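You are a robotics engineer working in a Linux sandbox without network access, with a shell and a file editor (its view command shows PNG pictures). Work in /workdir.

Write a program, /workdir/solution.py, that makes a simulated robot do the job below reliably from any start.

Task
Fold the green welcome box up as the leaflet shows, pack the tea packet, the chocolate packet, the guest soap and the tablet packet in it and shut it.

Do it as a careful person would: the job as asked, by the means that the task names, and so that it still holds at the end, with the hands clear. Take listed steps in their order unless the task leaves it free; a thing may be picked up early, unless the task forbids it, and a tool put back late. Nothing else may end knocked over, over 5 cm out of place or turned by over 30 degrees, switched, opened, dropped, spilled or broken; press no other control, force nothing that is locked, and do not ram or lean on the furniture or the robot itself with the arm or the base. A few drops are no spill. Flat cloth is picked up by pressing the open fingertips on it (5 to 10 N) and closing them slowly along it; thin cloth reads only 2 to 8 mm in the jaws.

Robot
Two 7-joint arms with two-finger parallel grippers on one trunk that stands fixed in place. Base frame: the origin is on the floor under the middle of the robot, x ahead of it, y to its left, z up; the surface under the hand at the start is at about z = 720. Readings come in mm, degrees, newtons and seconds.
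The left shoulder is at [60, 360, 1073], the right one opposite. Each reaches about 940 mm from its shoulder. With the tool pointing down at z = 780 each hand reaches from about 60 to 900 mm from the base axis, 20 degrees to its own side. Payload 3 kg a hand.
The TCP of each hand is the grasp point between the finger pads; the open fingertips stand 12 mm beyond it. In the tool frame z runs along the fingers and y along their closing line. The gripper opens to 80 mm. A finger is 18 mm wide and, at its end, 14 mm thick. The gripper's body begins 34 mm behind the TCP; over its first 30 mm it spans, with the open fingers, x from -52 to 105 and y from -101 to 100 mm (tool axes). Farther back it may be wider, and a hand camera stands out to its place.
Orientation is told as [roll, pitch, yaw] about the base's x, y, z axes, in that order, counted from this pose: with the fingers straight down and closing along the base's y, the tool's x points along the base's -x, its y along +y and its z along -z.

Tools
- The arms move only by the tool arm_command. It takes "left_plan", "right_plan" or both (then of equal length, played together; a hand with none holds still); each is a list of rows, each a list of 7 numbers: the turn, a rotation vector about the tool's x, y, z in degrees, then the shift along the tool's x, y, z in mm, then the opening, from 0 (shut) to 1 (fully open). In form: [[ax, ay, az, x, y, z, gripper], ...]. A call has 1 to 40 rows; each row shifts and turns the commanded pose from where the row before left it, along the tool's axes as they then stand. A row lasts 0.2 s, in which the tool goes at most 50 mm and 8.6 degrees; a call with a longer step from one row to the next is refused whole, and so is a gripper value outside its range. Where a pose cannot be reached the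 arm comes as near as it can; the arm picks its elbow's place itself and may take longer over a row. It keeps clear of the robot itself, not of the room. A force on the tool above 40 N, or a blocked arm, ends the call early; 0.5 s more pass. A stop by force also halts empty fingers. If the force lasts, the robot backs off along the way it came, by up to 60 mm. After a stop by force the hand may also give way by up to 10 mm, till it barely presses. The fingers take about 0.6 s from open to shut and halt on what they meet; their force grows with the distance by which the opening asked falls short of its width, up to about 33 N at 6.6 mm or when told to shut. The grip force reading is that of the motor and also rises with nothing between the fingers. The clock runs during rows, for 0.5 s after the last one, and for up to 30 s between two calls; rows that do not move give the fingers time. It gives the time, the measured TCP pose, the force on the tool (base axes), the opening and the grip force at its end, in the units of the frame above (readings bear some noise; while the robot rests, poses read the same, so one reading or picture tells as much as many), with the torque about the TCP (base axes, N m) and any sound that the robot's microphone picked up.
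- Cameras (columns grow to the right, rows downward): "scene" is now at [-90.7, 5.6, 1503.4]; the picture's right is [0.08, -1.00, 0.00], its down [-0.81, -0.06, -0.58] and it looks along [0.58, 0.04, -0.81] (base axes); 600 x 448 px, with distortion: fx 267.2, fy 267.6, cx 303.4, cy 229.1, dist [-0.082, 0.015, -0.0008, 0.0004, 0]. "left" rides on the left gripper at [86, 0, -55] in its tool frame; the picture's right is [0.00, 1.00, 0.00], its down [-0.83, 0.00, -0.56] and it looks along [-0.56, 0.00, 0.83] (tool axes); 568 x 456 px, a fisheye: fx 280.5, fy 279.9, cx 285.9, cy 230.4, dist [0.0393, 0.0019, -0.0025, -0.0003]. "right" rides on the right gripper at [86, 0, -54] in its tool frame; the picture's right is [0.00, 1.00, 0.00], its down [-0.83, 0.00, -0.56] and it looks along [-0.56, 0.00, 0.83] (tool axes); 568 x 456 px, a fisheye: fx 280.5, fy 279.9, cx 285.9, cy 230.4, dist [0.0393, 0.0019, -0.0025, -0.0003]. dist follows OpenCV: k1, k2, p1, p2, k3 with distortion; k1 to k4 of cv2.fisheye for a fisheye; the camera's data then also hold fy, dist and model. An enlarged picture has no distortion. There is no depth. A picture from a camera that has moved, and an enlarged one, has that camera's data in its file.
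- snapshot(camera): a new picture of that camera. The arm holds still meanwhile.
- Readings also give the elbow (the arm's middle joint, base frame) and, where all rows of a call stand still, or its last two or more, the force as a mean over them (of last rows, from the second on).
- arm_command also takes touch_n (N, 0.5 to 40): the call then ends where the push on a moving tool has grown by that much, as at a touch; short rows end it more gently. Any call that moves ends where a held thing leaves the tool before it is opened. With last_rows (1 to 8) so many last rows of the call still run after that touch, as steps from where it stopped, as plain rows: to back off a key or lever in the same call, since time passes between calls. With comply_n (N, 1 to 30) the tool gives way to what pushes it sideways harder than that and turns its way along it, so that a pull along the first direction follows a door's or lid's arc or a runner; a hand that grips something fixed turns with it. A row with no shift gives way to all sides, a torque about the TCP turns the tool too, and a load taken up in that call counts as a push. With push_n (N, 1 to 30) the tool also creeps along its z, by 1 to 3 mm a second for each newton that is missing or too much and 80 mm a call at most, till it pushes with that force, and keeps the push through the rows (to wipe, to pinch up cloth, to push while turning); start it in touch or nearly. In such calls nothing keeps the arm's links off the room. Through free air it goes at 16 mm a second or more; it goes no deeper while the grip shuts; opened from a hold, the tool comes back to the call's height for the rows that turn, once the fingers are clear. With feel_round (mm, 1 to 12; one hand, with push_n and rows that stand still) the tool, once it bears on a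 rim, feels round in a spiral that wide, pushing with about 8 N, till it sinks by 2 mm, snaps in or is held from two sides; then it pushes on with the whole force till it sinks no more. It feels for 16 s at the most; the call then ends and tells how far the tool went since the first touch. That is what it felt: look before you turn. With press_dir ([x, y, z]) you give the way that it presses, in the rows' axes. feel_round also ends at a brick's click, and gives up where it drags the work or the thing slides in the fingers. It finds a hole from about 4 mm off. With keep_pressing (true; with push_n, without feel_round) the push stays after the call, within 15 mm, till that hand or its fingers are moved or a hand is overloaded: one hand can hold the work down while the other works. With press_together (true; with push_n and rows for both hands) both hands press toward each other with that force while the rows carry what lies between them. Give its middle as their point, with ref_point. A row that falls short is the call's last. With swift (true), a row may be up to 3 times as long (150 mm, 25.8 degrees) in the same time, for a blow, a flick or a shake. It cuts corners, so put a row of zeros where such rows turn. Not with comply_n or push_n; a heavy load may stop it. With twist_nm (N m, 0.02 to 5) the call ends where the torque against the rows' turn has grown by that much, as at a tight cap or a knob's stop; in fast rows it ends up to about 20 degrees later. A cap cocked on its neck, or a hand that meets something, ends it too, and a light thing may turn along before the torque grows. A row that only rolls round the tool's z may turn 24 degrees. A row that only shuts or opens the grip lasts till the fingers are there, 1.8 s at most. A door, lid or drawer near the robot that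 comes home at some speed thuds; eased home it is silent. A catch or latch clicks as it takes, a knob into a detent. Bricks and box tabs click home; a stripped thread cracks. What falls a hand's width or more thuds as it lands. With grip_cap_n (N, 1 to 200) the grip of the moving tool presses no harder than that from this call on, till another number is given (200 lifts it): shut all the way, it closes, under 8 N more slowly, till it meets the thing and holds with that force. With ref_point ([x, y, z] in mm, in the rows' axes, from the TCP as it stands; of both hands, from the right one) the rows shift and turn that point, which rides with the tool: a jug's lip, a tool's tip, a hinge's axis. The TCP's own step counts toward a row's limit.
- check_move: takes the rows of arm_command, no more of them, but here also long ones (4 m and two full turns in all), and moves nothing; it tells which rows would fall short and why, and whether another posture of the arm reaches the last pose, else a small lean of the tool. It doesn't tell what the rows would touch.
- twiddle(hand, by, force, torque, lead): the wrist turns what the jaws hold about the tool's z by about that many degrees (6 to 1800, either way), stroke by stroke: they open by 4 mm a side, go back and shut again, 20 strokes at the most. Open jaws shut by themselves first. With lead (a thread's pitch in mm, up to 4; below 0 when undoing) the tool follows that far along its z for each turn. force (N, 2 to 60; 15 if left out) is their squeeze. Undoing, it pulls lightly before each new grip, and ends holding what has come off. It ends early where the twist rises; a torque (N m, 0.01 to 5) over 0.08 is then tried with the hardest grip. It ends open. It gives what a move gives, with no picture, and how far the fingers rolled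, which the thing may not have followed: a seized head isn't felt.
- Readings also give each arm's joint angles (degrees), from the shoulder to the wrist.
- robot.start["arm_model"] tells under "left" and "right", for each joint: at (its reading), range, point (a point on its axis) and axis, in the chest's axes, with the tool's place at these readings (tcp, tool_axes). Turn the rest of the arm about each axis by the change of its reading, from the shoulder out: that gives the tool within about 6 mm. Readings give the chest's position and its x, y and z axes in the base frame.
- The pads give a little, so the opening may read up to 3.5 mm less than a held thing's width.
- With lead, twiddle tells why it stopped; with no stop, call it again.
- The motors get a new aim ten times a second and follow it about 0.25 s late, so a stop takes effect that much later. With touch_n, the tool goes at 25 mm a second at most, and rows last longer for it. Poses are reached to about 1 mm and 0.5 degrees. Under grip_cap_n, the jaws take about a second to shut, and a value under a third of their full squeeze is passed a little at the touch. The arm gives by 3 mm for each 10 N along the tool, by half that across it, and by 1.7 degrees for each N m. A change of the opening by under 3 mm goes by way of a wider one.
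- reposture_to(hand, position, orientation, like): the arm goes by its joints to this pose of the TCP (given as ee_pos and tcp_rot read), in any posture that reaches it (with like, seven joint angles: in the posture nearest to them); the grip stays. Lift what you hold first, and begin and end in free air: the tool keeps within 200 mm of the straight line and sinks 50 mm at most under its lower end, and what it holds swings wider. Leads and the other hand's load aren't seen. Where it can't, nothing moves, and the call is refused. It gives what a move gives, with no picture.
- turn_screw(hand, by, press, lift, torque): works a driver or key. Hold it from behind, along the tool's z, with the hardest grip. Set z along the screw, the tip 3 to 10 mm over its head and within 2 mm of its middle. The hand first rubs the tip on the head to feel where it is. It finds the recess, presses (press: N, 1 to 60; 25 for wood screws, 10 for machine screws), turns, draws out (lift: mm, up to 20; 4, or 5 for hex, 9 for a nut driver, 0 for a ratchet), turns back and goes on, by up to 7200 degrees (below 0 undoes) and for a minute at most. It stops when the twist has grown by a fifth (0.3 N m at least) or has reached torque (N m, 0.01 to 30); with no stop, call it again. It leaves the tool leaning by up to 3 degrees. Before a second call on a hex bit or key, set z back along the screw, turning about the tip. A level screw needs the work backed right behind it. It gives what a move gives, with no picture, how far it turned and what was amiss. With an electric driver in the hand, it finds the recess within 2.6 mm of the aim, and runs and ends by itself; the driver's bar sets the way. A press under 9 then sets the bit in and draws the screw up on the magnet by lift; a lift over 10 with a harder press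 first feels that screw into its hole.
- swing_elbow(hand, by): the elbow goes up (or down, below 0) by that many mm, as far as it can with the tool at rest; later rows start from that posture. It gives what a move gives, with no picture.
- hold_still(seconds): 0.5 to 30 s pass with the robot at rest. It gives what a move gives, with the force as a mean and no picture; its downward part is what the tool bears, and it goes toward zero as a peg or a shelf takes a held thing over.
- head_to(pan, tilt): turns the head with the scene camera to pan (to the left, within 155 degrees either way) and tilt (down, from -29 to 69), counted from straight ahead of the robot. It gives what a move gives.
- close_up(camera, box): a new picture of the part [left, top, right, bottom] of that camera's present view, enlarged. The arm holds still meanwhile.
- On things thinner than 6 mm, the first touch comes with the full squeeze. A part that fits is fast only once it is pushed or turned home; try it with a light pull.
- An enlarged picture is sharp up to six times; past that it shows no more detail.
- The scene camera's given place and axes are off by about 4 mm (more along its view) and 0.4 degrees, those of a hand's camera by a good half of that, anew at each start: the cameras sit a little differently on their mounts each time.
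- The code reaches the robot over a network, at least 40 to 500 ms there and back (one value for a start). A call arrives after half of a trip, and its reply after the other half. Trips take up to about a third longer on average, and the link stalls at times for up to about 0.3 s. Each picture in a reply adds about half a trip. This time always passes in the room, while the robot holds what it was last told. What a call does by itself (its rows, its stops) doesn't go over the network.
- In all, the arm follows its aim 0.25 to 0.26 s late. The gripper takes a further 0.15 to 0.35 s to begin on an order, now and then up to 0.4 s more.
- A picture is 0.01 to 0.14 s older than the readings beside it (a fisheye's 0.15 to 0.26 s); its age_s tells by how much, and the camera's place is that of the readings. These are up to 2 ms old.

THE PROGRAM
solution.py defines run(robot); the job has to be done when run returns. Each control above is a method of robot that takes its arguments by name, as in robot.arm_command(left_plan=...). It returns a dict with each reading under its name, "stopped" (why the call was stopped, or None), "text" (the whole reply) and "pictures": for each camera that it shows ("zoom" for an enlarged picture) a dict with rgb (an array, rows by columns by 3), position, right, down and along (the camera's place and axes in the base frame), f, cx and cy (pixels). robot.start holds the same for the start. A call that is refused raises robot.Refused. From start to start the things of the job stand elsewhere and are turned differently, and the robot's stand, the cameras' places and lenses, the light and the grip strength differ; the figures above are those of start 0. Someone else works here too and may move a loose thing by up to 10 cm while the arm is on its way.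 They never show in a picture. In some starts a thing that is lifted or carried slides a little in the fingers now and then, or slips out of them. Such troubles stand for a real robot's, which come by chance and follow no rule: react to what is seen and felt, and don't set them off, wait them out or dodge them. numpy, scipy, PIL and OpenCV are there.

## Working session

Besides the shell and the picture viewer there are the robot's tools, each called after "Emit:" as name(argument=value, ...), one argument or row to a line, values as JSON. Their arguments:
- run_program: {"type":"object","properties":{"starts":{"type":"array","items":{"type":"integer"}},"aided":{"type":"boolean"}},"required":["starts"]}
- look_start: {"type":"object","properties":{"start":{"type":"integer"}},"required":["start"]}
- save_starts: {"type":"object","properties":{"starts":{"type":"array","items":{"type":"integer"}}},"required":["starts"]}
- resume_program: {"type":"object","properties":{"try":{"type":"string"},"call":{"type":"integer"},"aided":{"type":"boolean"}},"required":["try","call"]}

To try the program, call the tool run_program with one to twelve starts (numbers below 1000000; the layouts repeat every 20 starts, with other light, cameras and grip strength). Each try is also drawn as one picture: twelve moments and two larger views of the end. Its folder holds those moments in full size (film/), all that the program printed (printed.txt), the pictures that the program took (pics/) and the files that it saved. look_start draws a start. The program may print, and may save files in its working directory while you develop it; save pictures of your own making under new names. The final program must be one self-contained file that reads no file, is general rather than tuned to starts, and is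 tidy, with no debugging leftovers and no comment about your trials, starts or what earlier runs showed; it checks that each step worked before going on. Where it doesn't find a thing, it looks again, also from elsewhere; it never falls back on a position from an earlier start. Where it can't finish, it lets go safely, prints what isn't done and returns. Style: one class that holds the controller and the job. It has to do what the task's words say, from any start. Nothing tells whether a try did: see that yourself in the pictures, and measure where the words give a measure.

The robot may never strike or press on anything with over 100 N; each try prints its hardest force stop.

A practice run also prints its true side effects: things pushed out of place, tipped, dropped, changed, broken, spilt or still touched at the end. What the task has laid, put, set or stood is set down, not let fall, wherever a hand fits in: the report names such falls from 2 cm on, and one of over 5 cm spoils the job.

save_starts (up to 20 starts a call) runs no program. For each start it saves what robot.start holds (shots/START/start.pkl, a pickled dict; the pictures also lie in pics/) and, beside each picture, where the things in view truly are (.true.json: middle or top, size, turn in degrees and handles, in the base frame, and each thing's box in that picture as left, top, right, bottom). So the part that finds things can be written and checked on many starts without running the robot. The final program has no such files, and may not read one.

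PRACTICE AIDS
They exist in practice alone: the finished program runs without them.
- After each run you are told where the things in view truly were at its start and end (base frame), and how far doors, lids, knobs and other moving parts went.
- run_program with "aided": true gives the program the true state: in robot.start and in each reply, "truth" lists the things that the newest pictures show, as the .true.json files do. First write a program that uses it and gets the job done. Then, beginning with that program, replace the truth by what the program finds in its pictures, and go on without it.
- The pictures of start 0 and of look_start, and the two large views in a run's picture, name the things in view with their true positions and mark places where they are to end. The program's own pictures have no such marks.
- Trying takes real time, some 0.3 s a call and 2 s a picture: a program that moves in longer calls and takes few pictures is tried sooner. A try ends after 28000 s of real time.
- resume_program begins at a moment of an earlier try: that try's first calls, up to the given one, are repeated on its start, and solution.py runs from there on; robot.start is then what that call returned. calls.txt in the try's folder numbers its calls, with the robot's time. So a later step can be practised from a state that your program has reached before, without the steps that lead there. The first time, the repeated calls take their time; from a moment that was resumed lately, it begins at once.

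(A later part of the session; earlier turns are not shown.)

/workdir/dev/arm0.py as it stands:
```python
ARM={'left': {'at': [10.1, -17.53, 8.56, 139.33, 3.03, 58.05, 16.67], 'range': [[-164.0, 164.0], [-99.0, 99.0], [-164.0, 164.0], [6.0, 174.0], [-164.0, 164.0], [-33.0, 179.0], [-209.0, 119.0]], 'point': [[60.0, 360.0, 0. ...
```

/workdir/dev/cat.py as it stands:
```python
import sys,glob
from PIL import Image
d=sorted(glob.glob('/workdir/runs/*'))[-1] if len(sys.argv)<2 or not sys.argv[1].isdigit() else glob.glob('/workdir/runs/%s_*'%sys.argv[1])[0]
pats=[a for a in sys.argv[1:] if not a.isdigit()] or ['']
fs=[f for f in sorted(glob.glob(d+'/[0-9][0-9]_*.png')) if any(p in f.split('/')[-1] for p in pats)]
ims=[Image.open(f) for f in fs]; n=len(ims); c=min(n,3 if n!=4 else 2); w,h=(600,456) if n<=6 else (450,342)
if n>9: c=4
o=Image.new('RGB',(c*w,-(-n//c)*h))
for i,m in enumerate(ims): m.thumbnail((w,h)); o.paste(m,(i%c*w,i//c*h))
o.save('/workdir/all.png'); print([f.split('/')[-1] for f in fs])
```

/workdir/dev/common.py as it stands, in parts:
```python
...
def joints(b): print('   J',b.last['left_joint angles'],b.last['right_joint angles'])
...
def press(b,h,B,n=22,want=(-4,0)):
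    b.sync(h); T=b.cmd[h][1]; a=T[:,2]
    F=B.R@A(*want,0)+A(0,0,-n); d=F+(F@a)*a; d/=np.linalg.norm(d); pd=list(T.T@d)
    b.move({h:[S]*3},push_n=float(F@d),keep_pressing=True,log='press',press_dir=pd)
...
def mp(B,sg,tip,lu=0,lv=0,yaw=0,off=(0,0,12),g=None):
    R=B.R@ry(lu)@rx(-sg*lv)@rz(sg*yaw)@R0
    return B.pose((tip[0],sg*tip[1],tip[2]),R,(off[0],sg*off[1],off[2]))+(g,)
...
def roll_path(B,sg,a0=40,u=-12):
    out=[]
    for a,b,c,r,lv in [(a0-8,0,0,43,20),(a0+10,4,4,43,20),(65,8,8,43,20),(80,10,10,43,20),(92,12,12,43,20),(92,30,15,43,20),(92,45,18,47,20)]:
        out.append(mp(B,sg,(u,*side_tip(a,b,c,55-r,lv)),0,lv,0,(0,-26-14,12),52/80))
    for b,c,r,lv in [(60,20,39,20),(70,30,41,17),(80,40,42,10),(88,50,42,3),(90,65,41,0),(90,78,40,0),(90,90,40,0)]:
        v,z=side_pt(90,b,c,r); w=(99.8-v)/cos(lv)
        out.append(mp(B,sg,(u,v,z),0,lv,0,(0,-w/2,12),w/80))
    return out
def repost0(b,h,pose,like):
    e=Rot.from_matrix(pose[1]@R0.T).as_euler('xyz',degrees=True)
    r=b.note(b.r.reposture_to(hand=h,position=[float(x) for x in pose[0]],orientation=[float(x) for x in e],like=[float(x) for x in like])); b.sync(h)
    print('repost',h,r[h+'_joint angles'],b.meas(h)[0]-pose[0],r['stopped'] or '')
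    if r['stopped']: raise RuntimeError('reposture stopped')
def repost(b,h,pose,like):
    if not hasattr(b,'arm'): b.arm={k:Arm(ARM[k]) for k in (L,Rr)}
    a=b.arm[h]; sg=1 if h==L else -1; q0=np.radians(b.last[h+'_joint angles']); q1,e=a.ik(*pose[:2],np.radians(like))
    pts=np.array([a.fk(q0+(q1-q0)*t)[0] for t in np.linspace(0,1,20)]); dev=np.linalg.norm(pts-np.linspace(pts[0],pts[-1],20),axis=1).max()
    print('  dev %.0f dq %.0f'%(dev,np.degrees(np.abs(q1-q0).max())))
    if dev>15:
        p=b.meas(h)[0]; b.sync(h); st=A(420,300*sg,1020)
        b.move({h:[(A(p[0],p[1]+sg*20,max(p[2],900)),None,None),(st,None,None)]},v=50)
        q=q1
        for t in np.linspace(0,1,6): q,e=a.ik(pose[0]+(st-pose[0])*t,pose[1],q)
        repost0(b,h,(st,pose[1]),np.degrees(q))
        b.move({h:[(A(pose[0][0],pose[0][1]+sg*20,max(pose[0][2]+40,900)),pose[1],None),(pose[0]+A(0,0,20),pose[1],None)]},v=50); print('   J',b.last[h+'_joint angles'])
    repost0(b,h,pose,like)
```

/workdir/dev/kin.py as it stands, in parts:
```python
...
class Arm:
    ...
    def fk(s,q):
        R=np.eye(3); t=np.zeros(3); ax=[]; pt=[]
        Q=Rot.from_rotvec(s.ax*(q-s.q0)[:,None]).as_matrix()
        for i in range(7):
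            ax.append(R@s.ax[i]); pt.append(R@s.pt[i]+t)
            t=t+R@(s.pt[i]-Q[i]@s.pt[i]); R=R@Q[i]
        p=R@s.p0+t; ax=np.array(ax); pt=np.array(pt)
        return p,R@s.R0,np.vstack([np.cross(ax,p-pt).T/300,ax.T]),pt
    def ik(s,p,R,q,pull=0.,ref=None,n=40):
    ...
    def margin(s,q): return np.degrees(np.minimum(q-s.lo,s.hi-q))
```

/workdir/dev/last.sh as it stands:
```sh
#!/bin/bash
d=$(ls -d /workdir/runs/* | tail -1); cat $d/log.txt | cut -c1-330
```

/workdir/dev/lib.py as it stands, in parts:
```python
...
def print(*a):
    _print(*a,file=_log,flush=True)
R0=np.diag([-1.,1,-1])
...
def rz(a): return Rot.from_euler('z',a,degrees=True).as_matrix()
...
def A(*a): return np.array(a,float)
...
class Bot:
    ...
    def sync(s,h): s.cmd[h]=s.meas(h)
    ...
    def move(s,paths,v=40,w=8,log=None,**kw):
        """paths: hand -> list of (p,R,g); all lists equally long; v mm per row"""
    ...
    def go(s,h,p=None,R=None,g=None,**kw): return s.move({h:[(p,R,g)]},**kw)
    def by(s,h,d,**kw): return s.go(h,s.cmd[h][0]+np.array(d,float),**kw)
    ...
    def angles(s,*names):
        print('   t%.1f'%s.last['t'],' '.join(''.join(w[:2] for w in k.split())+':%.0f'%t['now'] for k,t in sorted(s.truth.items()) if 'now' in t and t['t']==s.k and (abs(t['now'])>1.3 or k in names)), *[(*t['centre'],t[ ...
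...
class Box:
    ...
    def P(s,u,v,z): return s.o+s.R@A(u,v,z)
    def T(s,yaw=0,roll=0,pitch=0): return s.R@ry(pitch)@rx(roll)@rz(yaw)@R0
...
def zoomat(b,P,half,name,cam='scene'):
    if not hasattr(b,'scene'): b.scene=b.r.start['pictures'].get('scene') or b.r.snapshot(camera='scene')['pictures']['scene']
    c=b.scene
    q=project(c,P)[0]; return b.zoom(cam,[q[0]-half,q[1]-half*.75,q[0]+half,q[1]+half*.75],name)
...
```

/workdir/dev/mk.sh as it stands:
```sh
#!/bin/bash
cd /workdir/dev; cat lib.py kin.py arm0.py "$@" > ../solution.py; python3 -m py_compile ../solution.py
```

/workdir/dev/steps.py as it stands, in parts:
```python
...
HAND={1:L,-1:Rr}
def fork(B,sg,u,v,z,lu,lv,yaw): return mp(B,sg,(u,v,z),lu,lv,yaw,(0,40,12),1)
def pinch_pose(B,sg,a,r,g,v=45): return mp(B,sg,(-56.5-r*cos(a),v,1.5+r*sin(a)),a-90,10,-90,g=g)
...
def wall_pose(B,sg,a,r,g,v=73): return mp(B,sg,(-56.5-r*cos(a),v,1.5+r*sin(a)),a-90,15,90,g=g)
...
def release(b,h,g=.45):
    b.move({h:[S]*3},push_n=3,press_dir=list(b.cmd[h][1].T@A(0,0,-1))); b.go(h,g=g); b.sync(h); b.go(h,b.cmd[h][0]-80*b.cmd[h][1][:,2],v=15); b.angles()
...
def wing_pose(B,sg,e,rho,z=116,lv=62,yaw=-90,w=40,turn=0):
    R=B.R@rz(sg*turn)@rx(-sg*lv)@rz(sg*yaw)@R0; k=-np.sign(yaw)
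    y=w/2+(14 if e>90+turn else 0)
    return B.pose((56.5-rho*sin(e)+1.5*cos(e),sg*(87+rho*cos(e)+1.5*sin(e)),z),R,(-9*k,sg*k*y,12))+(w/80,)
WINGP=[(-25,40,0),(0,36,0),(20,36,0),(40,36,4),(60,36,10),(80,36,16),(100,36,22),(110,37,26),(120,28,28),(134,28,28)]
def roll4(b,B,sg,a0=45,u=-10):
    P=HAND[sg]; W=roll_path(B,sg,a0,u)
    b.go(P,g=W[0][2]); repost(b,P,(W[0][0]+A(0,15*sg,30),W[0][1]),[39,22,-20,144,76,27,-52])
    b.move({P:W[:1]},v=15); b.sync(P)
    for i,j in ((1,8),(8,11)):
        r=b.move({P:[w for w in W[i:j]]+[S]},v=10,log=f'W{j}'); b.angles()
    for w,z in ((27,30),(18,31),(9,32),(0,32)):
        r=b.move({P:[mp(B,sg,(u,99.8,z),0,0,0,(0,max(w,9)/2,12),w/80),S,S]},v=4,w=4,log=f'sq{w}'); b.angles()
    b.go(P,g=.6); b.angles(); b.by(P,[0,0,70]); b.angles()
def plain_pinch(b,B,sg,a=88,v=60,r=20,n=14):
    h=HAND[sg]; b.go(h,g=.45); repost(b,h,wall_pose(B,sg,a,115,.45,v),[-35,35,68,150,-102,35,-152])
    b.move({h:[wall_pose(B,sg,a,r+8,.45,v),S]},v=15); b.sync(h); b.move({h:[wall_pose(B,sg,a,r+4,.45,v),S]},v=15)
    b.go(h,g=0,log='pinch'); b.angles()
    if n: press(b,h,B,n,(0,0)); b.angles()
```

View /workdir/all.png

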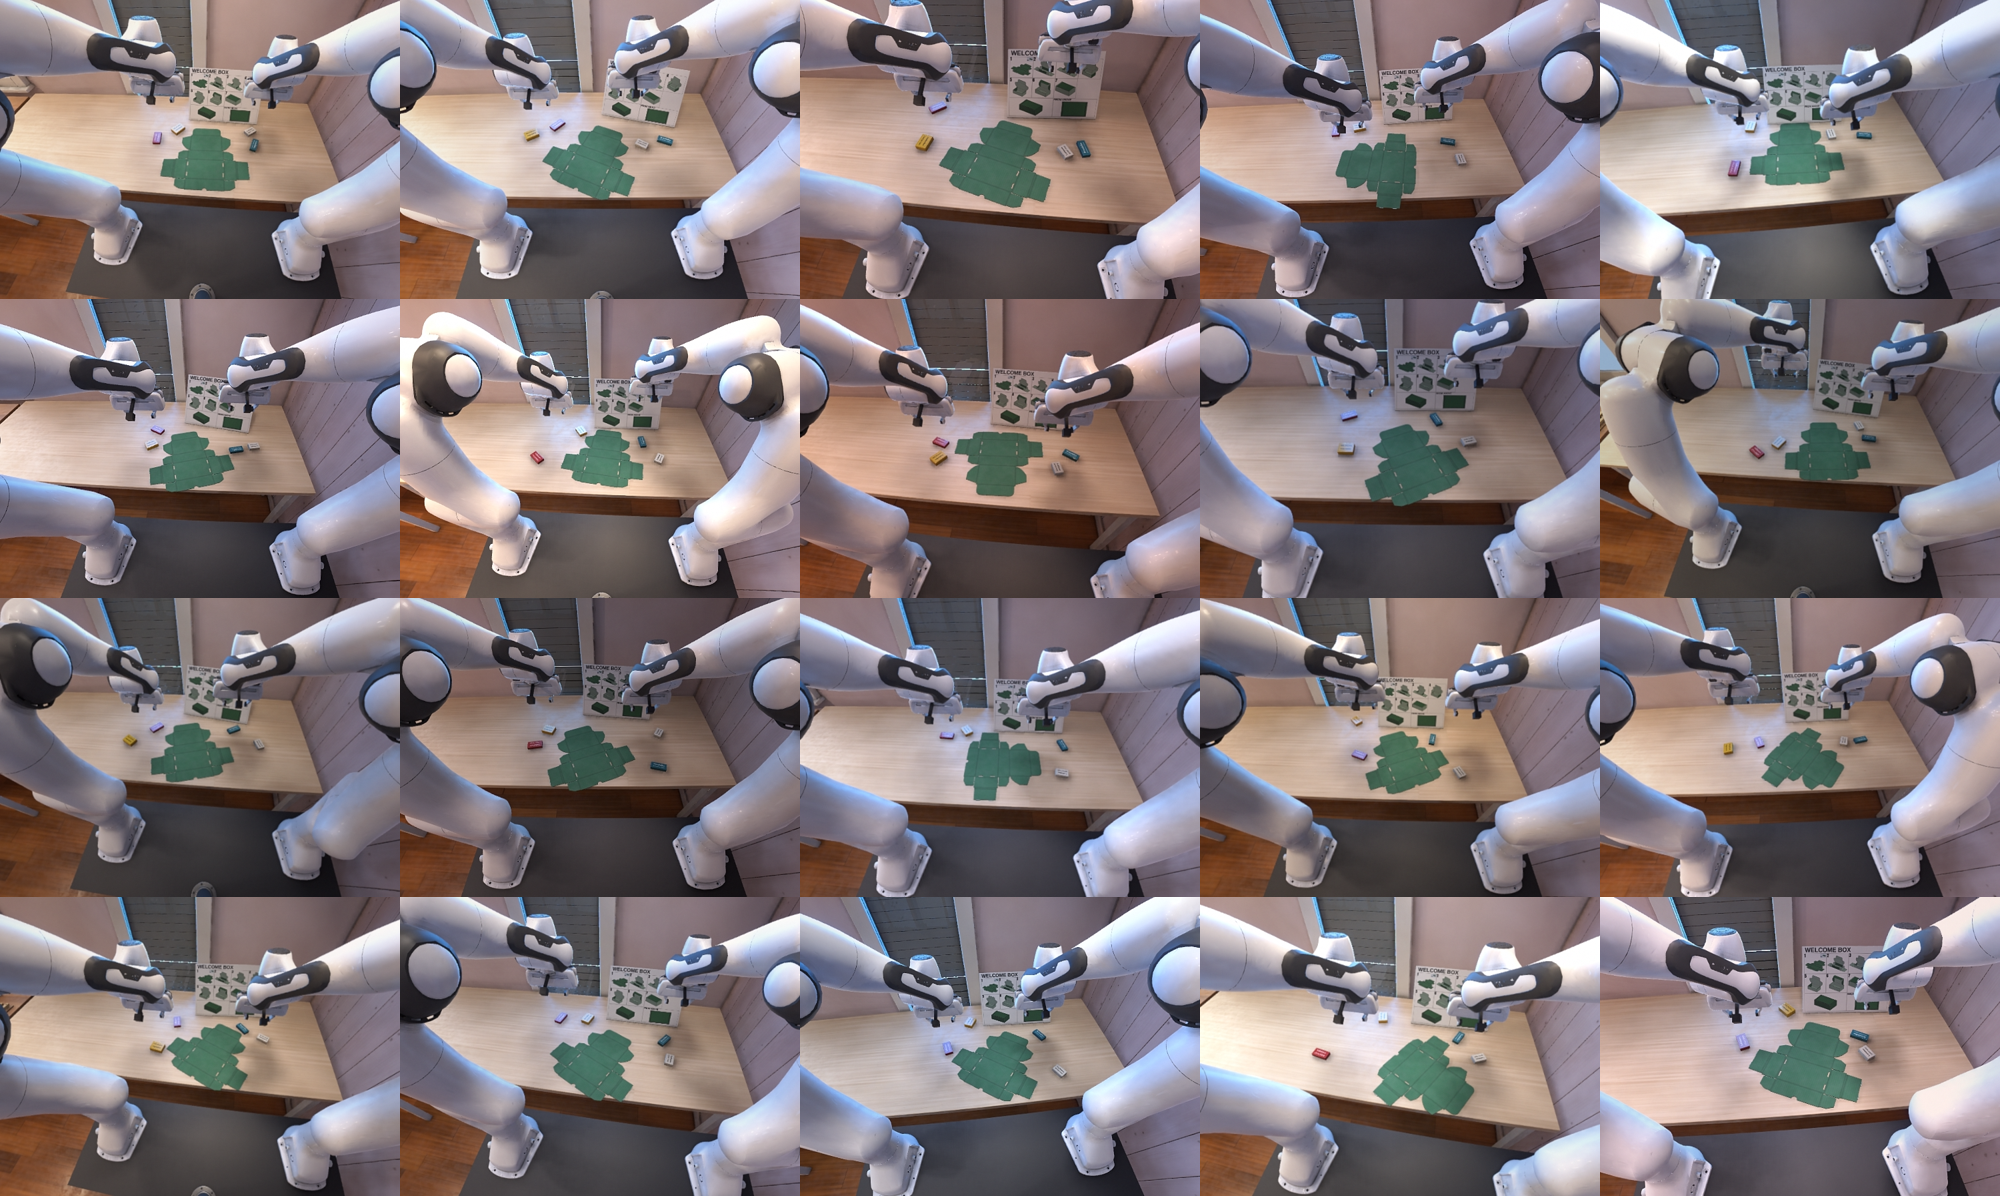

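```bash
cd /workdir/dev; cat > e43.py <<'E'
def run(robot):
    b=Bot(robot); B=Box(469.3,6,0); P=L; sg=1; u=-10; b.g[L]=0
    def pz(w,z,lv,g): return mp(B,sg,(u,99.8,z),0,lv,0,(0,w/2,12),g)
    b.move({P:[pz(26,31,0,26/80),S,S]},v=4,log='open'); b.angles()
    b.move({P:[pz(30,22,0,30/80),S,S]},v=4,log='down'); b.angles()
    b.move({P:[pz(22,21,0,22/80),S,S]},v=4,log='22'); b.angles()
    b.move({P:[pz(16,22,0,0),S,S,S]},v=4,log='0'); b.angles()
    for z,lv in ((24,0),(26,0),(26,5),(28,5)):
        w=b.last[P+'_grip_width']
        if w<12: break
        b.move({P:[pz(w,z,lv,0),S,S,S]},v=2,w=2,log=f'z{z} {lv}'); b.angles()
    b.sync(P); b.go(P,g=.6); b.angles(); b.by(P,[0,0,70]); b.angles()
    zoomat(b,B.P(0,0,30),60,'end')
E
./mk.sh common.py steps.py e43.py && echo OK
```

```text
OK
```

Emit:
resume_program(
  try="062_start0",
  call=239,
  aided=true,
)

```text
start 0: the program ran to its end; ended at 495 s after 9 calls; force stops 6, the hardest at 50 N; side effects: wb box front is still touched; picture: runs/063_start0/film.png
truly, at the start (base frame, mm): green welcome box middle [365.0, 25.0, 721.0], turned -89.0 degrees; tea packet middle [620.0, 201.0, 731.0], turned 140.0 degrees; green welcome box inside top [369.0, 25.0, 723.0], turned -89.0 degrees; chocolate packet middle [545.0, 311.0, 728.0], turned -176.0 degrees; guest soap middle [633.0, -224.0, 729.0], turned -53.0 degrees; tablet packet middle [533.0, -238.0, 729.0], turned 161.0 degrees; green welcome box right lid wing middle [539.0, -80.0, 721.0], turned to 0.0 degrees (shut 90.0, open 0.0); green welcome box right back ear middle [453.0, -93.0, 721.0], turned to 0.0 degrees (shut 90.0, open 0.0); welcome box leaflet middle [800.0, -64.0, 853.0], turned -91.0 degrees;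 green welcome box right inner wall middle [370.0, -169.0, 721.0], turned to 0.0 degrees (shut 90.0, open 0.0); green welcome box left back ear middle [447.0, 147.0, 721.0], turned to 0.0 degrees (shut 90.0, open 0.0); green welcome box right wall top middle [369.0, -136.0, 721.0], turned to 0.0 degrees (shut 90.0, open 0.0); green welcome box left lid wing middle [533.0, 138.0, 721.0], turned to 0.0 degrees (shut 90.0, open 0.0); green welcome box left inner wall middle [360.0, 218.0, 721.0], turned to 0.0 degrees (shut 90.0, open 0.0); green welcome box left wall top middle [361.0, 185.0, 721.0], turned to 0.0 degrees (shut 90.0, open 0.0); green welcome box right outer wall middle [368.0, -103.0, 721.0], turned to -0.0 degrees (shut 90.0, open 0.0)
truly, at the end (base frame, mm): green welcome box middle [471.0, 8.0, 722.0], turned -91.0 degrees; tea packet middle [620.0, 201.0, 731.0], turned 140.0 degrees; green welcome box inside top [475.0, 8.0, 723.0], turned -91.0 degrees; chocolate packet middle [545.0, 311.0, 728.0], turned -176.0 degrees; green welcome box right front ear middle [436.0, -86.0, 751.0], turned to 89.5 degrees (shut 90.0, open 0.0); green welcome box right inner wall middle [469.0, -83.0, 753.0], turned to 99.4 degrees (shut 90.0, open 0.0); green welcome box front wall middle [413.0, 9.0, 751.0], turned to 87.3 degrees (shut 90.0, open 0.0); green welcome box left lid wing middle [530.0, 116.0, 836.0], turned to -1.2 degrees (shut 90.0, open 0.0); green welcome box left inner wall middle [473.0, 129.0, 799.0], turned to 15.3 degrees (shut 90.0, open 0.0); green welcome box left wall top middle [474.0, 143.0, 770.0], turned to 53.3 degrees (shut 90.0, open 0.0); green welcome box lid middle [528.0, 7.0, 835.0], turned to 0.7 degrees (shut 90.0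, open 0.0); green welcome box left front ear middle [440.0, 106.0, 751.0], turned to 84.4 degrees (shut 90.0, open 0.0); green welcome box tuck flap middle [526.0, 7.0, 916.0], turned to 1.4 degrees (shut 90.0, open 0.0); green welcome box left back ear middle [505.0, 104.0, 750.0], turned to 86.3 degrees (shut 90.0, open 0.0); green welcome box left outer wall middle [473.0, 125.0, 744.0], turned to 50.2 degrees (shut 90.0, open 0.0); green welcome box back wall middle [528.0, 7.0, 751.0], turned to 89.7 degrees (shut 90.0, open 0.0)
truly, parts that move: green welcome box right lid wing turns from 90 (shut) to 0 (open) degrees: 0 at the start, 0 to 0 on the way, 0 at the end; green welcome box right back ear turns from 90 (shut) to 0 (open) degrees: 0 at the start, 0 to 0 on the way, 0 at the end; green welcome box right inner wall turns from 90 (shut) to 0 (open) degrees: 0 at the start, 0 to 99.5 on the way, 99.4 at the end; green welcome box left back ear turns from 90 (shut) to 0 (open) degrees: 0 at the start, 0 to 92.3 on the way, 86.3 at the end; green welcome box right wall top turns from 90 (shut) to 0 (open) degrees: 0 at the start, 0 to 79.8 on the way, 79.8 at the end; green welcome box left lid wing turns from 90 (shut) to 0 (open) degrees: 0 at the start, -1.3 to 0 on the way, -1.2 at the end; green welcome box left inner wall turns from 90 (shut) to 0 (open) degrees: 0 at the start, 0 to 25.7 on the way, 15.3 at the end; green welcome box left wall top turns from 90 (shut) to 0 (open) degrees: 0 at the start, 0 to 95.9 on the way, 53.3 at the end
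```

```bash
cd /workdir/dev; ./last.sh; python3 cat.py
```

```text
t484.4 open l [463.1  93.2 795.2] err[0. 0. 0.] 0.0d F[ 1.2 -0.4  4.1] g17.8 stopped in row 7 (left hand): F passed its limit at 47 N (the readings
   t484.4 bawa:90 frwa:87 lebaea:88 lefrea:88 leinwa:3 leouwa:77 lewato:96 riinwa:99 riouwa:90 riwato:80 tufl:1 (472.0, 7.0, 722.0, -91.0, 0)
t486.1 down l [464.5  93.7 794.1] err[0. 0. 0.] 0.0d F[-0.8  1.6  7.8] g30.5 stopped in row 6 (left hand): F passed its limit at 50 N (the readings
   t486.1 bawa:90 frwa:87 lebaea:88 lefrea:87 leinwa:11 leouwa:71 lewato:95 riinwa:99 riouwa:90 riwato:80 tufl:1 (472.0, 7.0, 722.0, -91.0, 0)
t487.6 22 l [465.   93.  794.1] err[0. 0. 0.] 0.0d F[0.5 0.4 5.6] g28.1 stopped in row 5 (left hand): F passed its limit at 45 N (the readings
   t487.6 bawa:90 frwa:87 lebaea:88 lefrea:87 leinwa:15 leouwa:70 lewato:93 riinwa:99 riouwa:90 riwato:80 tufl:1 (471.0, 7.0, 722.0, -91.0, 0)
t489.3 0 l [465.3  92.9 793.9] err[0. 0. 0.] 0.0d F[-7.7  1.8 22.9] g25.9 stopped in row 6 (left hand): F passed its limit at 49 N (the readings
   t489.3 bawa:90 frwa:87 lebaea:88 lefrea:87 leinwa:18 leouwa:70 lewato:91 riinwa:99 riouwa:90 riwato:80 tufl:1 (471.0, 7.0, 721.0, -91.0, 0)
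t491.7 z24 0 l [466.2  90.9 794. ] err[0. 0. 0.] 0.0d F[1.9 1.8 2. ] g3.2 stopped in row 9 (left hand): F passed its limit at 44 N (the readings
   t491.7 bawa:90 frwa:87 lebaea:88 lefrea:90 leinwa:26 leouwa:71 lewato:84 riinwa:99 riouwa:90 riwato:80 tufl:1 (471.0, 8.0, 722.0, -91.0, 0)
   t493.7 bawa:90 frwa:87 lebaea:88 lefrea:87 leinwa:26 leouwa:68 lewato:85 riinwa:99 riouwa:90 riwato:80 tufl:1 (471.0, 8.0, 721.0, -91.0, 0)
   t494.9 bawa:90 frwa:87 lebaea:86 lefrea:84 leinwa:15 leouwa:50 lewato:53 riinwa:99 riouwa:90 riwato:80 tufl:1 (471.0, 8.0, 722.0, -91.0, 0)
['01_end.png']
```

```bash
cd /workdir/dev; cat > t12.py <<'E'
from lib import *
from kin import *; from arm0 import ARM
import builtins; print=builtins.print
exec(open('common.py').read()); exec(open('steps.py').read())
np.set_printoptions(precision=0,suppress=True)
a=Arm(ARM['left']); B=Box(465,0,0); sg=1
def track(q,poses):
    Q=[q]; p0,Ra=a.fk(q)[:2]
    for p,R in poses:
        rv=Rot.from_matrix(Ra.T@R).as_rotvec(); n=int(max(np.linalg.norm(p-p0)/10,np.degrees(np.linalg.norm(rv))/3))+1
        for t in np.arange(1,n+1)/n:
            q,e=a.ik(p0+(p-p0)*t,Ra@Rot.from_rotvec(rv*t).as_matrix(),q,n=6); Q.append(q)
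        p0,Ra=p,R
    return np.array(Q)
if __name__=='__main__':
  for n,pose,like in [('ears',fork(B,1,76,215,90,0,35,-75),[50,22,-36,142,79,47,-132]),('sh',mp(B,sg,(0,190,80),0,20,-90,(9,0,12),1),[10,35,15,145,-50,0,-30]),
    ('wp',wall_pose(B,1,88,115,.45,60),[-35,35,68,150,-102,35,-152]),('sl',mp(B,sg,(0,245,110),0,0,-90),[-20,30,35,145,-50,20,-30]),('roll',roll_path(B,1,40,-10)[0],[39,22,-20,144,76,27,-52]),
    ('wing',wing_pose(B,1,-25,40),[14,25,-3,133,89,62,-155])]:
    q,e=a.ik(*pose[:2],np.radians(like)); print(n,np.degrees(q),'e %.4f'%e,'elbow',a.fk(q)[3][3])
    for st in (A(400,330,950),A(480,330,980),A(450,250,1050)):
      for Rs in (pose[1],R0):
        Q=track(q,[(A(*pose[0][:2],880),pose[1]),(st,Rs)]); print('   ',st,np.degrees(Q[-1]),'margin %.0f'%min(a.margin(x).min() for x in Q),'step %.1f'%np.degrees(np.abs(np.diff(Q,axis=0)).max()),'elb %.0f'%max(a.fk(x)[3][3][1] for x in Q))
E
python3 t12.py
```

```text
ears [  49.   20.  -38.  140.   78.   47. -128.] e 0.0000 elbow [ 210.  263. 1346.]
    [400. 330. 950.] [  31.  -27.  -42.  163.   24.   45. -101.] margin 11 step 2.8 elb 453
    [400. 330. 950.] [ 14. -26. -10. 164.  -7.  41.  10.] margin 9 step 6.2 elb 401
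    [480. 330. 980.] [  41.  -16.  -48.  148.   31.   51. -102.] margin 26 step 2.5 elb 427
    [480. 330. 980.] [ 28. -15. -24. 149.  -9.  46.  11.] margin 21 step 6.0 elb 397
    [ 450.  250. 1050.] [ 39. -29. -34. 151.  24.  51. -82.] margin 22 step 3.0 elb 457
    [ 450.  250. 1050.] [ 26. -24. -10. 146.  -5.  57.  20.] margin 20 step 6.8 elb 403
sh [-50.  33.  56. 150. -35.  12. -54.] e 0.0001 elbow [ 248.  474. 1314.]
    [400. 330. 950.] [-124.   49.  112.  163.  -35.   47.  -67.] margin 11 step 3.7 elb 585
    [400. 330. 950.] [-138.   32.  138.  163.  -29.   46.   26.] margin 11 step 3.4 elb 495
    [480. 330. 980.] [-109.   44.  106.  148.  -29.   50.  -69.] margin 22 step 3.4 elb 578
    [480. 330. 980.] [-126.   22.  129.  148.  -23.   48.   21.] margin 19 step 3.4 elb 495
    [ 450.  250. 1050.] [-109.   49.  121.  149.  -26.   56.  -56.] margin 21 step 3.7 elb 581
    [ 450.  250. 1050.] [-124.   30.  142.  146.  -20.   60.   32.] margin 19 step 3.4 elb 495
wp [ -45.   42.   71.  146.  -71.   27. -186.] e 0.0000 elbow [ 279.  471. 1288.]
    [400. 330. 950.] [-108.   99.  101.  159.  -76.   91. -209.] margin 0 step 4.6 elb 686
    [400. 330. 950.] [ -99.   99.  105.  160.  -85.  106. -209.] margin 0 step 7.0 elb 684
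    [480. 330. 980.] [ -93.   99.  105.  144.  -76.   95. -209.] margin 0 step 3.8 elb 679
    [480. 330. 980.] [ -85.   99.  109.  144.  -85.  110. -209.] margin 0 step 7.4 elb 668
    [ 450.  250. 1050.] [ -89.   81.  114.  145.  -60.   82. -209.] margin 0 step 2.9 elb 665
    [ 450.  250. 1050.] [ -66.   99.  123.  143.  -81.  120. -209.] margin 0 step 7.4 elb 625
sl [-45.  13.  56. 151. -28.  24. -54.] e 0.0000 elbow [ 190.  395. 1370.]
    [400. 330. 950.] [ -37.  -34.   47.  163.   34.   48. -110.] margin 11 step 15.2 elb 395
    [400. 330. 950.] [-47. -42.  58. 161.  45.  54. -28.] margin 13 step 11.5 elb 395
    [480. 330. 980.] [ -49.  -23.   54.  148.   25.   49. -104.] margin 22 step 11.5 elb 395
    [480. 330. 980.] [-61. -32.  65. 147.  36.  54. -23.] margin 22 step 11.5 elb 395
    [ 450.  250. 1050.] [-37. -36.  49. 145.  29.  64. -98.] margin 22 step 14.1 elb 395
    [ 450.  250. 1050.] [-48. -45.  57. 144.  39.  70. -16.] margin 22 step 11.5 elb 395
roll [ 39.  21. -20. 146.  77.  27. -53.] e 0.0000 elbow [ 224.  264. 1339.]
    [400. 330. 950.] [ 24. -27. -28. 165.  11.  41. -11.] margin 9 step 3.6 elb 428
    [400. 330. 950.] [ 20. -26. -17. 164. -11.  41.  13.] margin 10 step 5.8 elb 407
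    [480. 330. 980.] [ 31. -16. -33. 149.  16.  46. -13.] margin 20 step 3.6 elb 408
    [480. 330. 980.] [ 28. -15. -24. 149.  -9.  46.  11.] margin 19 step 5.5 elb 395
    [ 450.  250. 1050.] [ 32. -27. -22. 150.  12.  52.   4.] margin 19 step 3.6 elb 427
    [ 450.  250. 1050.] [ 30. -24. -14. 146.  -7.  58.  21.] margin 19 step 5.5 elb 405
wing [  14.   25.   -3.  133.   89.   62. -155.] e 0.0000 elbow [ 263.  316. 1325.]
    [400. 330. 950.] [  -2.   -7.  -20.  155.   56.   75. -149.] margin 19 step 1.6 elb 389
    [400. 330. 950.] [-13. -27.  20. 164.  14.  42.  -5.] margin 8 step 6.4 elb 356
    [480. 330. 980.] [   0.    0.  -18.  142.   59.   79. -143.] margin 32 step 1.5 elb 386
    [480. 330. 980.] [ -5. -14.   9. 149.   3.  45.   2.] margin 20 step 6.2 elb 356
    [ 450.  250. 1050.] [   5.  -17.  -13.  150.   62.   74. -130.] margin 24 step 1.6 elb 379
    [ 450.  250. 1050.] [ -6. -25.  21. 146.  10.  58.   7.] margin 19 step 6.6 elb 354
```

```bash
cd /workdir/dev; cat >> t12.py <<'E'
def search(name,poses,n=60,show=3,st=A(480,330,980)):
    rng=np.random.default_rng(0); out=[]; print(name)
    for k in range(n):
        q,e=a.ik(*poses[0][:2],rng.uniform(a.lo,a.hi)*.6+np.radians([10,0,0,60,0,20,0]),n=60)
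        if e>1e-3 or abs(q[0])>1.6 or abs(q[2])>1.6 or not 130<a.fk(q)[3][3][1]<450 or a.margin(q).min()<8: continue
        Q=track(q,[p[:2] for p in poses[1:]]); 
        if np.linalg.norm(a.fk(Q[-1])[0]-poses[-1][0])>1: continue
        K=track(q,[(A(*poses[0][0][:2],max(880,poses[0][0][2])),poses[0][1]),(st,poses[0][1])]); al=np.r_[Q,K]
        el=[a.fk(x)[3][3][1] for x in al]
        out.append((min(a.margin(x).min() for x in Q),min(a.margin(x).min() for x in K),max(np.abs(np.diff(x,axis=0)).max() if len(x)>1 else 0 for x in (Q,K))*57.3,min(el),max(el),np.degrees(Q[0]),np.degrees(Q[-1]),np.degrees(K[-1])))
    out.sort(key=lambda o:-min(o[0],o[1]+5)+2*o[2]+.2*max(0,o[4]-450))
    for o in out[:show]: print('  m %.0f/%.0f step %.1f elb %.0f..%.0f'%o[:5],*o[5:])
E
sed -i 's/^if __name__==.__main__.:/if 0:/' t12.py
cat > t13.py <<'E'
from t12 import *
search('wall in',[wall_pose(B,1,75,115,.45,73),wall_pose(B,1,75,17,.45,73),wall_pose(B,1,93,17,.45,73)],120,6)
search('front out',[pinch_pose(B,1,88,115,.45),pinch_pose(B,1,88,22,.45)],80,4)
search('side hold',[mp(B,sg,(0,190,80),0,20,-90,(9,0,12),1),mp(B,sg,(0,190,0),0,20,-90,(9,0,12),1)],80,4)
search('side lift',[mp(B,sg,(0,245,110),0,0,-90),mp(B,sg,(0,220,0),0,0,-90),mp(B,sg,(0,100,100),-22,0,-92)],80,4)
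E
python3 t13.py
```

```text
wall in
  m 9/0 step 4.9 elb 248..364 [  36.   15.   -4.  137. -143.   -9.  -95.] [  24.   41.    3.  115. -146.  -24.  -95.] [  20.    6.  -31.  128. -147.  -33. -126.]
  m 3/10 step 5.9 elb 264..342 [  7.  13.  45. 158.  49. -13.  87.] [ 18.  28.  23. 143.  44.   4.  84.] [ -8. -19.  11. 158.  37.  31.  61.]
  m 3/10 step 6.1 elb 262..345 [  6.  13.  46. 158.  51. -14.  85.] [ 19.  28.  22. 143.  46.   5.  82.] [ -6. -19.   9. 158.  36.  30.  61.]
  m 8/0 step 8.1 elb 236..357 [  35.   14.   -5.  140. -131.   -9. -109.] [  29.   40.   -4.  117. -136.  -25. -104.] [  32.    6.  -44.  128. -145.  -33. -129.]
  m 6/12 step 9.5 elb 264..308 [ 11.  11.  38. 161.  35. -13. 100.] [ 11.  29.  27. 145.  30.   2.  94.] [-24. -21.  27. 157.  45.  34.  55.]
  m 27/8 step 14.7 elb 161..398 [ 52.  11.   3. 147. 105.  -4.  37.] [ 44.  27.  -0. 140.  69.  14.  66.] [ 20. -20. -19. 159.  19.  26.  73.]
front out
  m 25/19 step 1.8 elb 234..380 [ 34.  10.   9. 149.  19.  14. -65.] [ 31.  28.  13. 144.  22.   1. -71.] [ 15. -15. -13. 151.  10.  42. -96.]
  m 25/19 step 1.8 elb 228..388 [ 39.  10.   4. 149.  21.  14. -67.] [ 33.  27.  12. 144.  28.   1. -76.] [ 19. -16. -18. 151.   7.  42. -94.]
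  m 25/19 step 1.8 elb 227..390 [ 40.  10.   3. 149.  22.  14. -68.] [ 33.  27.  11. 144.  30.   1. -77.] [ 20. -16. -19. 151.   7.  42. -94.]
  m 25/19 step 2.0 elb 246..360 [ 21.  10.  21. 149.  11.  13. -60.] [ 26.  28.  14. 145.   6.   0. -58.] [  1. -15.   0. 150.  15.  43. -99.]
side hold
  m 27/22 step 2.1 elb 287..373 [  19.   14.    5.  147.   58.   20. -122.] [  15.   29.   10.  139.   74.   14. -139.] [   8.  -13.  -10.  149.   24.   48. -109.]
  m 27/22 step 2.0 elb 292..371 [  18.   14.    6.  147.   58.   20. -121.] [  13.   29.   12.  139.   73.   13. -139.] [   6.  -13.   -8.  148.   25.   48. -109.]
  m 27/22 step 2.1 elb 282..376 [  22.   14.    2.  147.   59.   21. -122.] [  17.   29.    8.  139.   76.   15. -140.] [  10.  -13.  -12.  149.   24.   48. -108.]
  m 27/22 step 2.0 elb 302..366 [  14.   14.   10.  147.   56.   19. -120.] [   9.   30.   16.  140.   71.   11. -137.] [   2.  -13.   -4.  148.   26.   48. -110.]
side lift
  m 22/21 step 3.6 elb 270..369 [-24.   8.  37. 152. -14.  22. -64.] [ 40.  16. -12. 143. -74.   7.   9.] [-27. -17.  32. 149.  12.  46. -95.]
  m 22/21 step 3.6 elb 262..365 [-21.   8.  35. 152. -13.  22. -65.] [ 46.  16. -19. 144. -72.   6.   7.] [-25. -16.  30. 149.  11.  46. -94.]
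  m 22/21 step 4.0 elb 279..374 [-27.   9.  40. 152. -15.  22. -63.] [ 33.  15.  -6. 143. -76.   9.  10.] [-31. -17.  35. 149.  14.  46. -96.]
  m 22/21 step 4.0 elb 280..375 [-27.   9.  40. 152. -15.  22. -63.] [ 32.  15.  -5. 143. -77.   9.  10.] [-31. -17.  36. 149.  14.  46. -96.]
```

```bash
cd /workdir/dev; cat > t13.py <<'E'
from t12 import *
for x in (465,490):
  B=Box(x,0,0)
  top=(wall_pose(B,1,77,100,.45,70)[0],wall_pose(B,1,92,100,.45,70)[1])
  search('wall in %d'%x,[top,wall_pose(B,1,85,75,.45,73),wall_pose(B,1,77,50,.45,73),wall_pose(B,1,77,17,.45,73),wall_pose(B,1,93,17,.45,73)],200,8)
E
python3 t13.py
```

```text
wall in 465
  m 10/14 step 5.5 elb 256..325 [ -3.  13.  43. 154.  24.  10. 105.] [  6.  30.  29. 146.  15.   1. 107.] [-27. -14.  26. 147.  27.  52.  71.]
  m 10/15 step 5.6 elb 258..330 [ -1.  13.  42. 154.  27.  10. 104.] [  7.  30.  29. 146.  17.   1. 104.] [-24. -14.  23. 147.  26.  51.  71.]
  m 10/16 step 5.6 elb 259..332 [  0.  13.  40. 153.  28.  10. 103.] [  7.  30.  28. 146.  19.   1. 103.] [-22. -14.  21. 147.  26.  51.  72.]
  m 10/17 step 5.7 elb 260..335 [  2.  12.  39. 153.  29.  10. 102.] [  8.  30.  28. 146.  21.   2. 101.] [-20. -13.  20. 147.  25.  51.  72.]
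  m 10/18 step 5.7 elb 261..336 [  2.  12.  39. 153.  30.  10. 101.] [  8.  30.  28. 146.  22.   2. 101.] [-20. -13.  19. 147.  25.  51.  72.]
  m 9/19 step 5.8 elb 262..338 [  4.  12.  37. 153.  31.  10. 100.] [  9.  30.  28. 146.  24.   2.  99.] [-18. -13.  17. 147.  25.  51.  73.]
  m 9/12 step 5.4 elb 254..321 [ -5.  13.  45. 154.  22.   9. 107.] [  6.  31.  29. 146.  12.   1. 109.] [-30. -14.  29. 147.  28.  52.  70.]
  m 9/19 step 5.8 elb 264..340 [  5.  12.  37. 153.  32.  11. 100.] [  9.  30.  28. 146.  26.   2.  98.] [-16. -13.  16. 147.  24.  51.  73.]
wall in 490
  m 13/16 step 5.4 elb 261..336 [  2.  14.  36. 150.  24.  12. 103.] [  7.  31.  26. 143.  16.   4. 104.] [-19. -13.  18. 147.  25.  51.  72.]
  m 13/16 step 5.4 elb 261..337 [  2.  14.  36. 150.  24.  12. 103.] [  7.  31.  26. 143.  16.   4. 104.] [-19. -13.  18. 147.  25.  51.  72.]
  m 13/16 step 5.4 elb 261..337 [  3.  14.  36. 150.  25.  12. 103.] [  8.  31.  26. 143.  17.   4. 104.] [-19. -13.  18. 147.  25.  51.  72.]
  m 13/17 step 5.5 elb 262..339 [  4.  14.  34. 150.  26.  12. 102.] [  8.  31.  26. 142.  18.   4. 102.] [-17. -13.  16. 147.  24.  51.  73.]
  m 13/15 step 5.4 elb 260..334 [  1.  14.  37. 150.  23.  12. 104.] [  7.  31.  27. 143.  15.   4. 105.] [-20. -13.  20. 147.  25.  51.  72.]
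  m 13/18 step 5.7 elb 265..345 [  8.  14.  31. 150.  29.  13. 100.] [ 10.  31.  25. 142.  24.   5.  98.] [-12. -13.  12. 147.  23.  50.  74.]
  m 12/18 step 5.7 elb 267..347 [  9.  13.  30. 149.  30.  13.  99.] [ 11.  30.  24. 142.  26.   5.  97.] [-11. -13.  10. 147.  23.  50.  74.]
  m 12/19 step 6.0 elb 270..352 [ 13.  13.  27. 149.  32.  13.  97.] [ 13.  30.  23. 141.  31.   6.  93.] [ -7. -13.   6. 147.  22.  50.  75.]
```

```bash
cd /workdir/dev; python3 - <<'E'
s=open('common.py').read()
old=s[s.index('def repost(b'):]
new='''def track(a,q,poses):
    p0,Ra=a.fk(q)[:2]
    for p,R in poses:
        rv=Rot.from_matrix(Ra.T@R).as_rotvec(); n=int(max(np.linalg.norm(p-p0)/10,np.degrees(np.linalg.norm(rv))/3))+1
        for t in np.arange(1,n+1)/n: q,e=a.ik(p0+(p-p0)*t,Ra@Rot.from_rotvec(rv*t).as_matrix(),q,n=6)
        p0,Ra=p,R
    return q
def home(b,h):
    sg=1 if h==L else -1; b.sync(h); p=b.cmd[h][0]; st=A(480,330*sg,980)
    if np.linalg.norm(p-st)>10: b.move({h:[(A(p[0],p[1],max(p[2],880)),None,None),(st,None,None)]},v=50)
    return st
def repost(b,h,pose,like):
    if not hasattr(b,'arm'): b.arm={k:Arm(ARM[k]) for k in (L,Rr)}
    a=b.arm[h]; q1,e=a.ik(*pose[:2],np.radians(like)); st=home(b,h); up=A(*pose[0][:2],max(880,pose[0][2]))
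    q=track(a,q1,[(up,pose[1]),(st,pose[1])])
    repost0(b,h,(st,pose[1]),np.degrees(q))
    b.move({h:[(up,pose[1],None),(pose[0],pose[1],None)]},v=50); print('   J',b.last[h+'_joint angles'],np.degrees(q1).round(),'elbow',b.last[h+'_elbow'])
'''
open('common.py','w').write(s.replace(old,new))
s=open('steps.py').read()
s=s[:s.index('def roll4')]+'''def roll4(b,B,sg,a0=45,u=-10):
    P=HAND[sg]; W=roll_path(B,sg,a0,u)
    b.go(P,g=W[0][2]); repost(b,P,(W[0][0]+A(0,15*sg,30),W[0][1]),[39,22,-20,144,76,27,-52])
    b.move({P:W[:1]},v=15); b.sync(P)
    for i,j in ((1,8),(8,11)):
        r=b.move({P:[w for w in W[i:j]]+[S]},v=10,log=f'W{j}'); b.angles()
    def pz(w,z,lv,g): return mp(B,sg,(u,99.8,z),0,lv,0,(0,w/2,12),g)
    b.move({P:[pz(31,23,0,31/80),S,S]},v=4,log='down'); b.angles()
    b.move({P:[pz(23,21,0,23/80),S,S]},v=4,log='23'); b.angles()
    b.move({P:[pz(16,22,0,0),S,S,S]},v=4,log='0'); b.angles()
    for z,lv in ((24,0),(26,0),(26,5),(28,5)):
        w=b.last[P+'_grip_width']
        if w<12: break
        b.move({P:[pz(w,z,lv,0),S,S,S]},v=2,w=2,log=f'z{z} {lv}'); b.angles()
    b.sync(P); b.go(P,g=.6); b.angles(); b.by(P,[0,0,70]); b.angles()
def plain_pinch(b,B,sg,a=90,v=55,r=28,n=14):
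    h=HAND[sg]; b.go(h,g=.45); repost(b,h,pinch_pose(B,sg,a,100,.45,v),[34,10,9,149,19,14,-65])
    b.move({h:[pinch_pose(B,sg,a,r+8,.45,v),S]},v=15); b.sync(h); b.move({h:[pinch_pose(B,sg,a,r,.45,v),S]},v=15); b.angles()
    b.go(h,g=0,log='pinch'); b.angles()
    if n: press(b,h,B,n,(0,0)); b.angles()
'''
open('steps.py','w').write(s)
E
cat > e42.py <<'E'
def run(robot):
    b=Bot(robot); B=Box(468,0,0)
    release(b,L); b.by(L,[0,120,60]); b.angles()
    plain_pinch(b,B,-1)
    roll4(b,B,1,33)
    release(b,Rr); home(b,Rr); home(b,L); b.angles()
    zoomat(b,B.P(0,0,30),60,'end')
E
./mk.sh common.py steps.py e42.py && echo OK; python3 - <<'E'
import sys; sys.path.insert(0,'/workdir/dev')
from t12 import *
# the left hand leaves the wrist-flipped brace posture
q=np.radians([-44.2, 32.6, 69.2, 150.8, -98.0, 19.9, -159.9]); p,R=a.fk(q)[:2]; print(p)
Q=track(q,[(p+A(0,120,60),R),(A(480,330,980),R)]); print(np.degrees(Q[::5]))
E
```

```text
OK
[378.  76. 845.]
[[ -44.   33.   69.  151.  -98.   20. -160.]
 [ -60.   24.   78.  157.  -90.   12. -170.]
 [ -84.   26.   95.  163.  -80.   13. -187.]
 [-100.   38.  103.  167.  -74.   23. -201.]
 [-105.   48.  103.  165.  -71.   33. -209.]
 [-104.   69.  100.  160.  -77.   53. -209.]
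 [-102.   89.  101.  155.  -82.   73. -209.]]
```

```bash
cd /workdir/dev; cat > e42.py <<'E'
def run(robot):
    b=Bot(robot); B=Box(468,0,0)
    release(b,L); b.by(L,[0,60,100]); b.go(L,A(400,250,980),rz(100)@b.cmd[L][1]); b.go(L,A(420,400,1040)); joints(b)
    repost0(b,L,(A(420,400,1040),R0),[0,-20,0,150,0,50,0]); b.angles()
    plain_pinch(b,B,-1)
    roll4(b,B,1,33)
    release(b,Rr); home(b,Rr); home(b,L); b.angles()
    zoomat(b,B.P(0,0,30),60,'end')
E
./mk.sh common.py steps.py e42.py && echo OK
```

```text
OK
```

Emit:
resume_program(
  try="059_start0",
  call=214,
  aided=true,
)

```text
start 0: the program ran to its end; ended at 499 s after 38 calls; force stops 0; side effects: none; picture: runs/064_start0/film.png
truly, at the start (base frame, mm): green welcome box middle [365.0, 25.0, 721.0], turned -89.0 degrees; tea packet middle [620.0, 201.0, 731.0], turned 140.0 degrees; green welcome box inside top [369.0, 25.0, 723.0], turned -89.0 degrees; chocolate packet middle [545.0, 311.0, 728.0], turned -176.0 degrees; guest soap middle [633.0, -224.0, 729.0], turned -53.0 degrees; tablet packet middle [533.0, -238.0, 729.0], turned 161.0 degrees; green welcome box right lid wing middle [539.0, -80.0, 721.0], turned to 0.0 degrees (shut 90.0, open 0.0); green welcome box right back ear middle [453.0, -93.0, 721.0], turned to 0.0 degrees (shut 90.0, open 0.0); welcome box leaflet middle [800.0, -64.0, 853.0], turned -91.0 degrees; green welcome box right inner wall middle [370.0, -169.0, 721.0], turned to 0.0 degrees (shut 90.0, open 0.0); green welcome box left back ear middle [447.0, 147.0, 721.0], turned to 0.0 degrees (shut 90.0, open 0.0); green welcome box right wall top middle [369.0, -136.0, 721.0], turned to 0.0 degrees (shut 90.0, open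 0.0); green welcome box left lid wing middle [533.0, 138.0, 721.0], turned to 0.0 degrees (shut 90.0, open 0.0); green welcome box left inner wall middle [360.0, 218.0, 721.0], turned to 0.0 degrees (shut 90.0, open 0.0); green welcome box left wall top middle [361.0, 185.0, 721.0], turned to 0.0 degrees (shut 90.0, open 0.0); green welcome box right outer wall middle [368.0, -103.0, 721.0], turned to -0.0 degrees (shut 90.0, open 0.0)
truly, at the end (base frame, mm): green welcome box middle [468.0, 1.0, 721.0], turned -90.0 degrees; tea packet middle [620.0, 201.0, 731.0], turned 140.0 degrees; green welcome box inside top [472.0, 1.0, 723.0], turned -90.0 degrees; chocolate packet middle [545.0, 311.0, 728.0], turned -176.0 degrees; guest soap middle [633.0, -224.0, 729.0], turned -53.0 degrees; tablet packet middle [549.0, -246.0, 729.0], turned 156.0 degrees; green welcome box left lid wing middle [525.0, 110.0, 836.0], turned to -1.2 degrees (shut 90.0, open 0.0); green welcome box right lid wing middle [524.0, -108.0, 836.0], turned to 0.1 degrees (shut 90.0, open 0.0); green welcome box left wall top middle [468.0, 135.0, 771.0], turned to 57.2 degrees (shut 90.0, open 0.0); green welcome box left inner wall middle [468.0, 107.0, 784.0], turned to 50.6 degrees (shut 90.0, open 0.0); green welcome box right wall top middle [468.0, -94.0, 781.0], turned to 79.8 degrees (shut 90.0, open 0.0); green welcome box left outer wall middle [468.0, 118.0, 745.0], turned to 51.0 degrees (shut 90.0, open 0.0); green welcome box right outer wall middle [468.0, -97.0, 751.0], turned to 89.6 degrees (shut 90.0, open 0.0); green welcome box left back ear middle [500.0, 97.0, 750.0], turned to 86.5 degrees (shut 90.0, open 0.0); green welcome box left front ear middle [436.0,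 97.0, 750.0], turned to 86.6 degrees (shut 90.0, open 0.0); green welcome box right inner wall middle [468.0, -90.0, 753.0], turned to 99.3 degrees (shut 90.0, open 0.0)
truly, parts that move: green welcome box right lid wing turns from 90 (shut) to 0 (open) degrees: 0 at the start, 0 to 0.1 on the way, 0.1 at the end; green welcome box right back ear turns from 90 (shut) to 0 (open) degrees: 0 at the start, 0 to 0 on the way, 0 at the end; green welcome box right inner wall turns from 90 (shut) to 0 (open) degrees: 0 at the start, 0 to 99.5 on the way, 99.3 at the end; green welcome box left back ear turns from 90 (shut) to 0 (open) degrees: 0 at the start, 0 to 90 on the way, 86.5 at the end; green welcome box right wall top turns from 90 (shut) to 0 (open) degrees: 0 at the start, 0 to 79.8 on the way, 79.8 at the end; green welcome box left lid wing turns from 90 (shut) to 0 (open) degrees: 0 at the start, -1.3 to 0 on the way, -1.2 at the end; green welcome box left inner wall turns from 90 (shut) to 0 (open) degrees: 0 at the start, 0 to 92.5 on the way, 50.6 at the end; green welcome box left wall top turns from 90 (shut) to 0 (open) degrees: 0 at the start, 0 to 99.4 on the way, 57.2 at the end
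```

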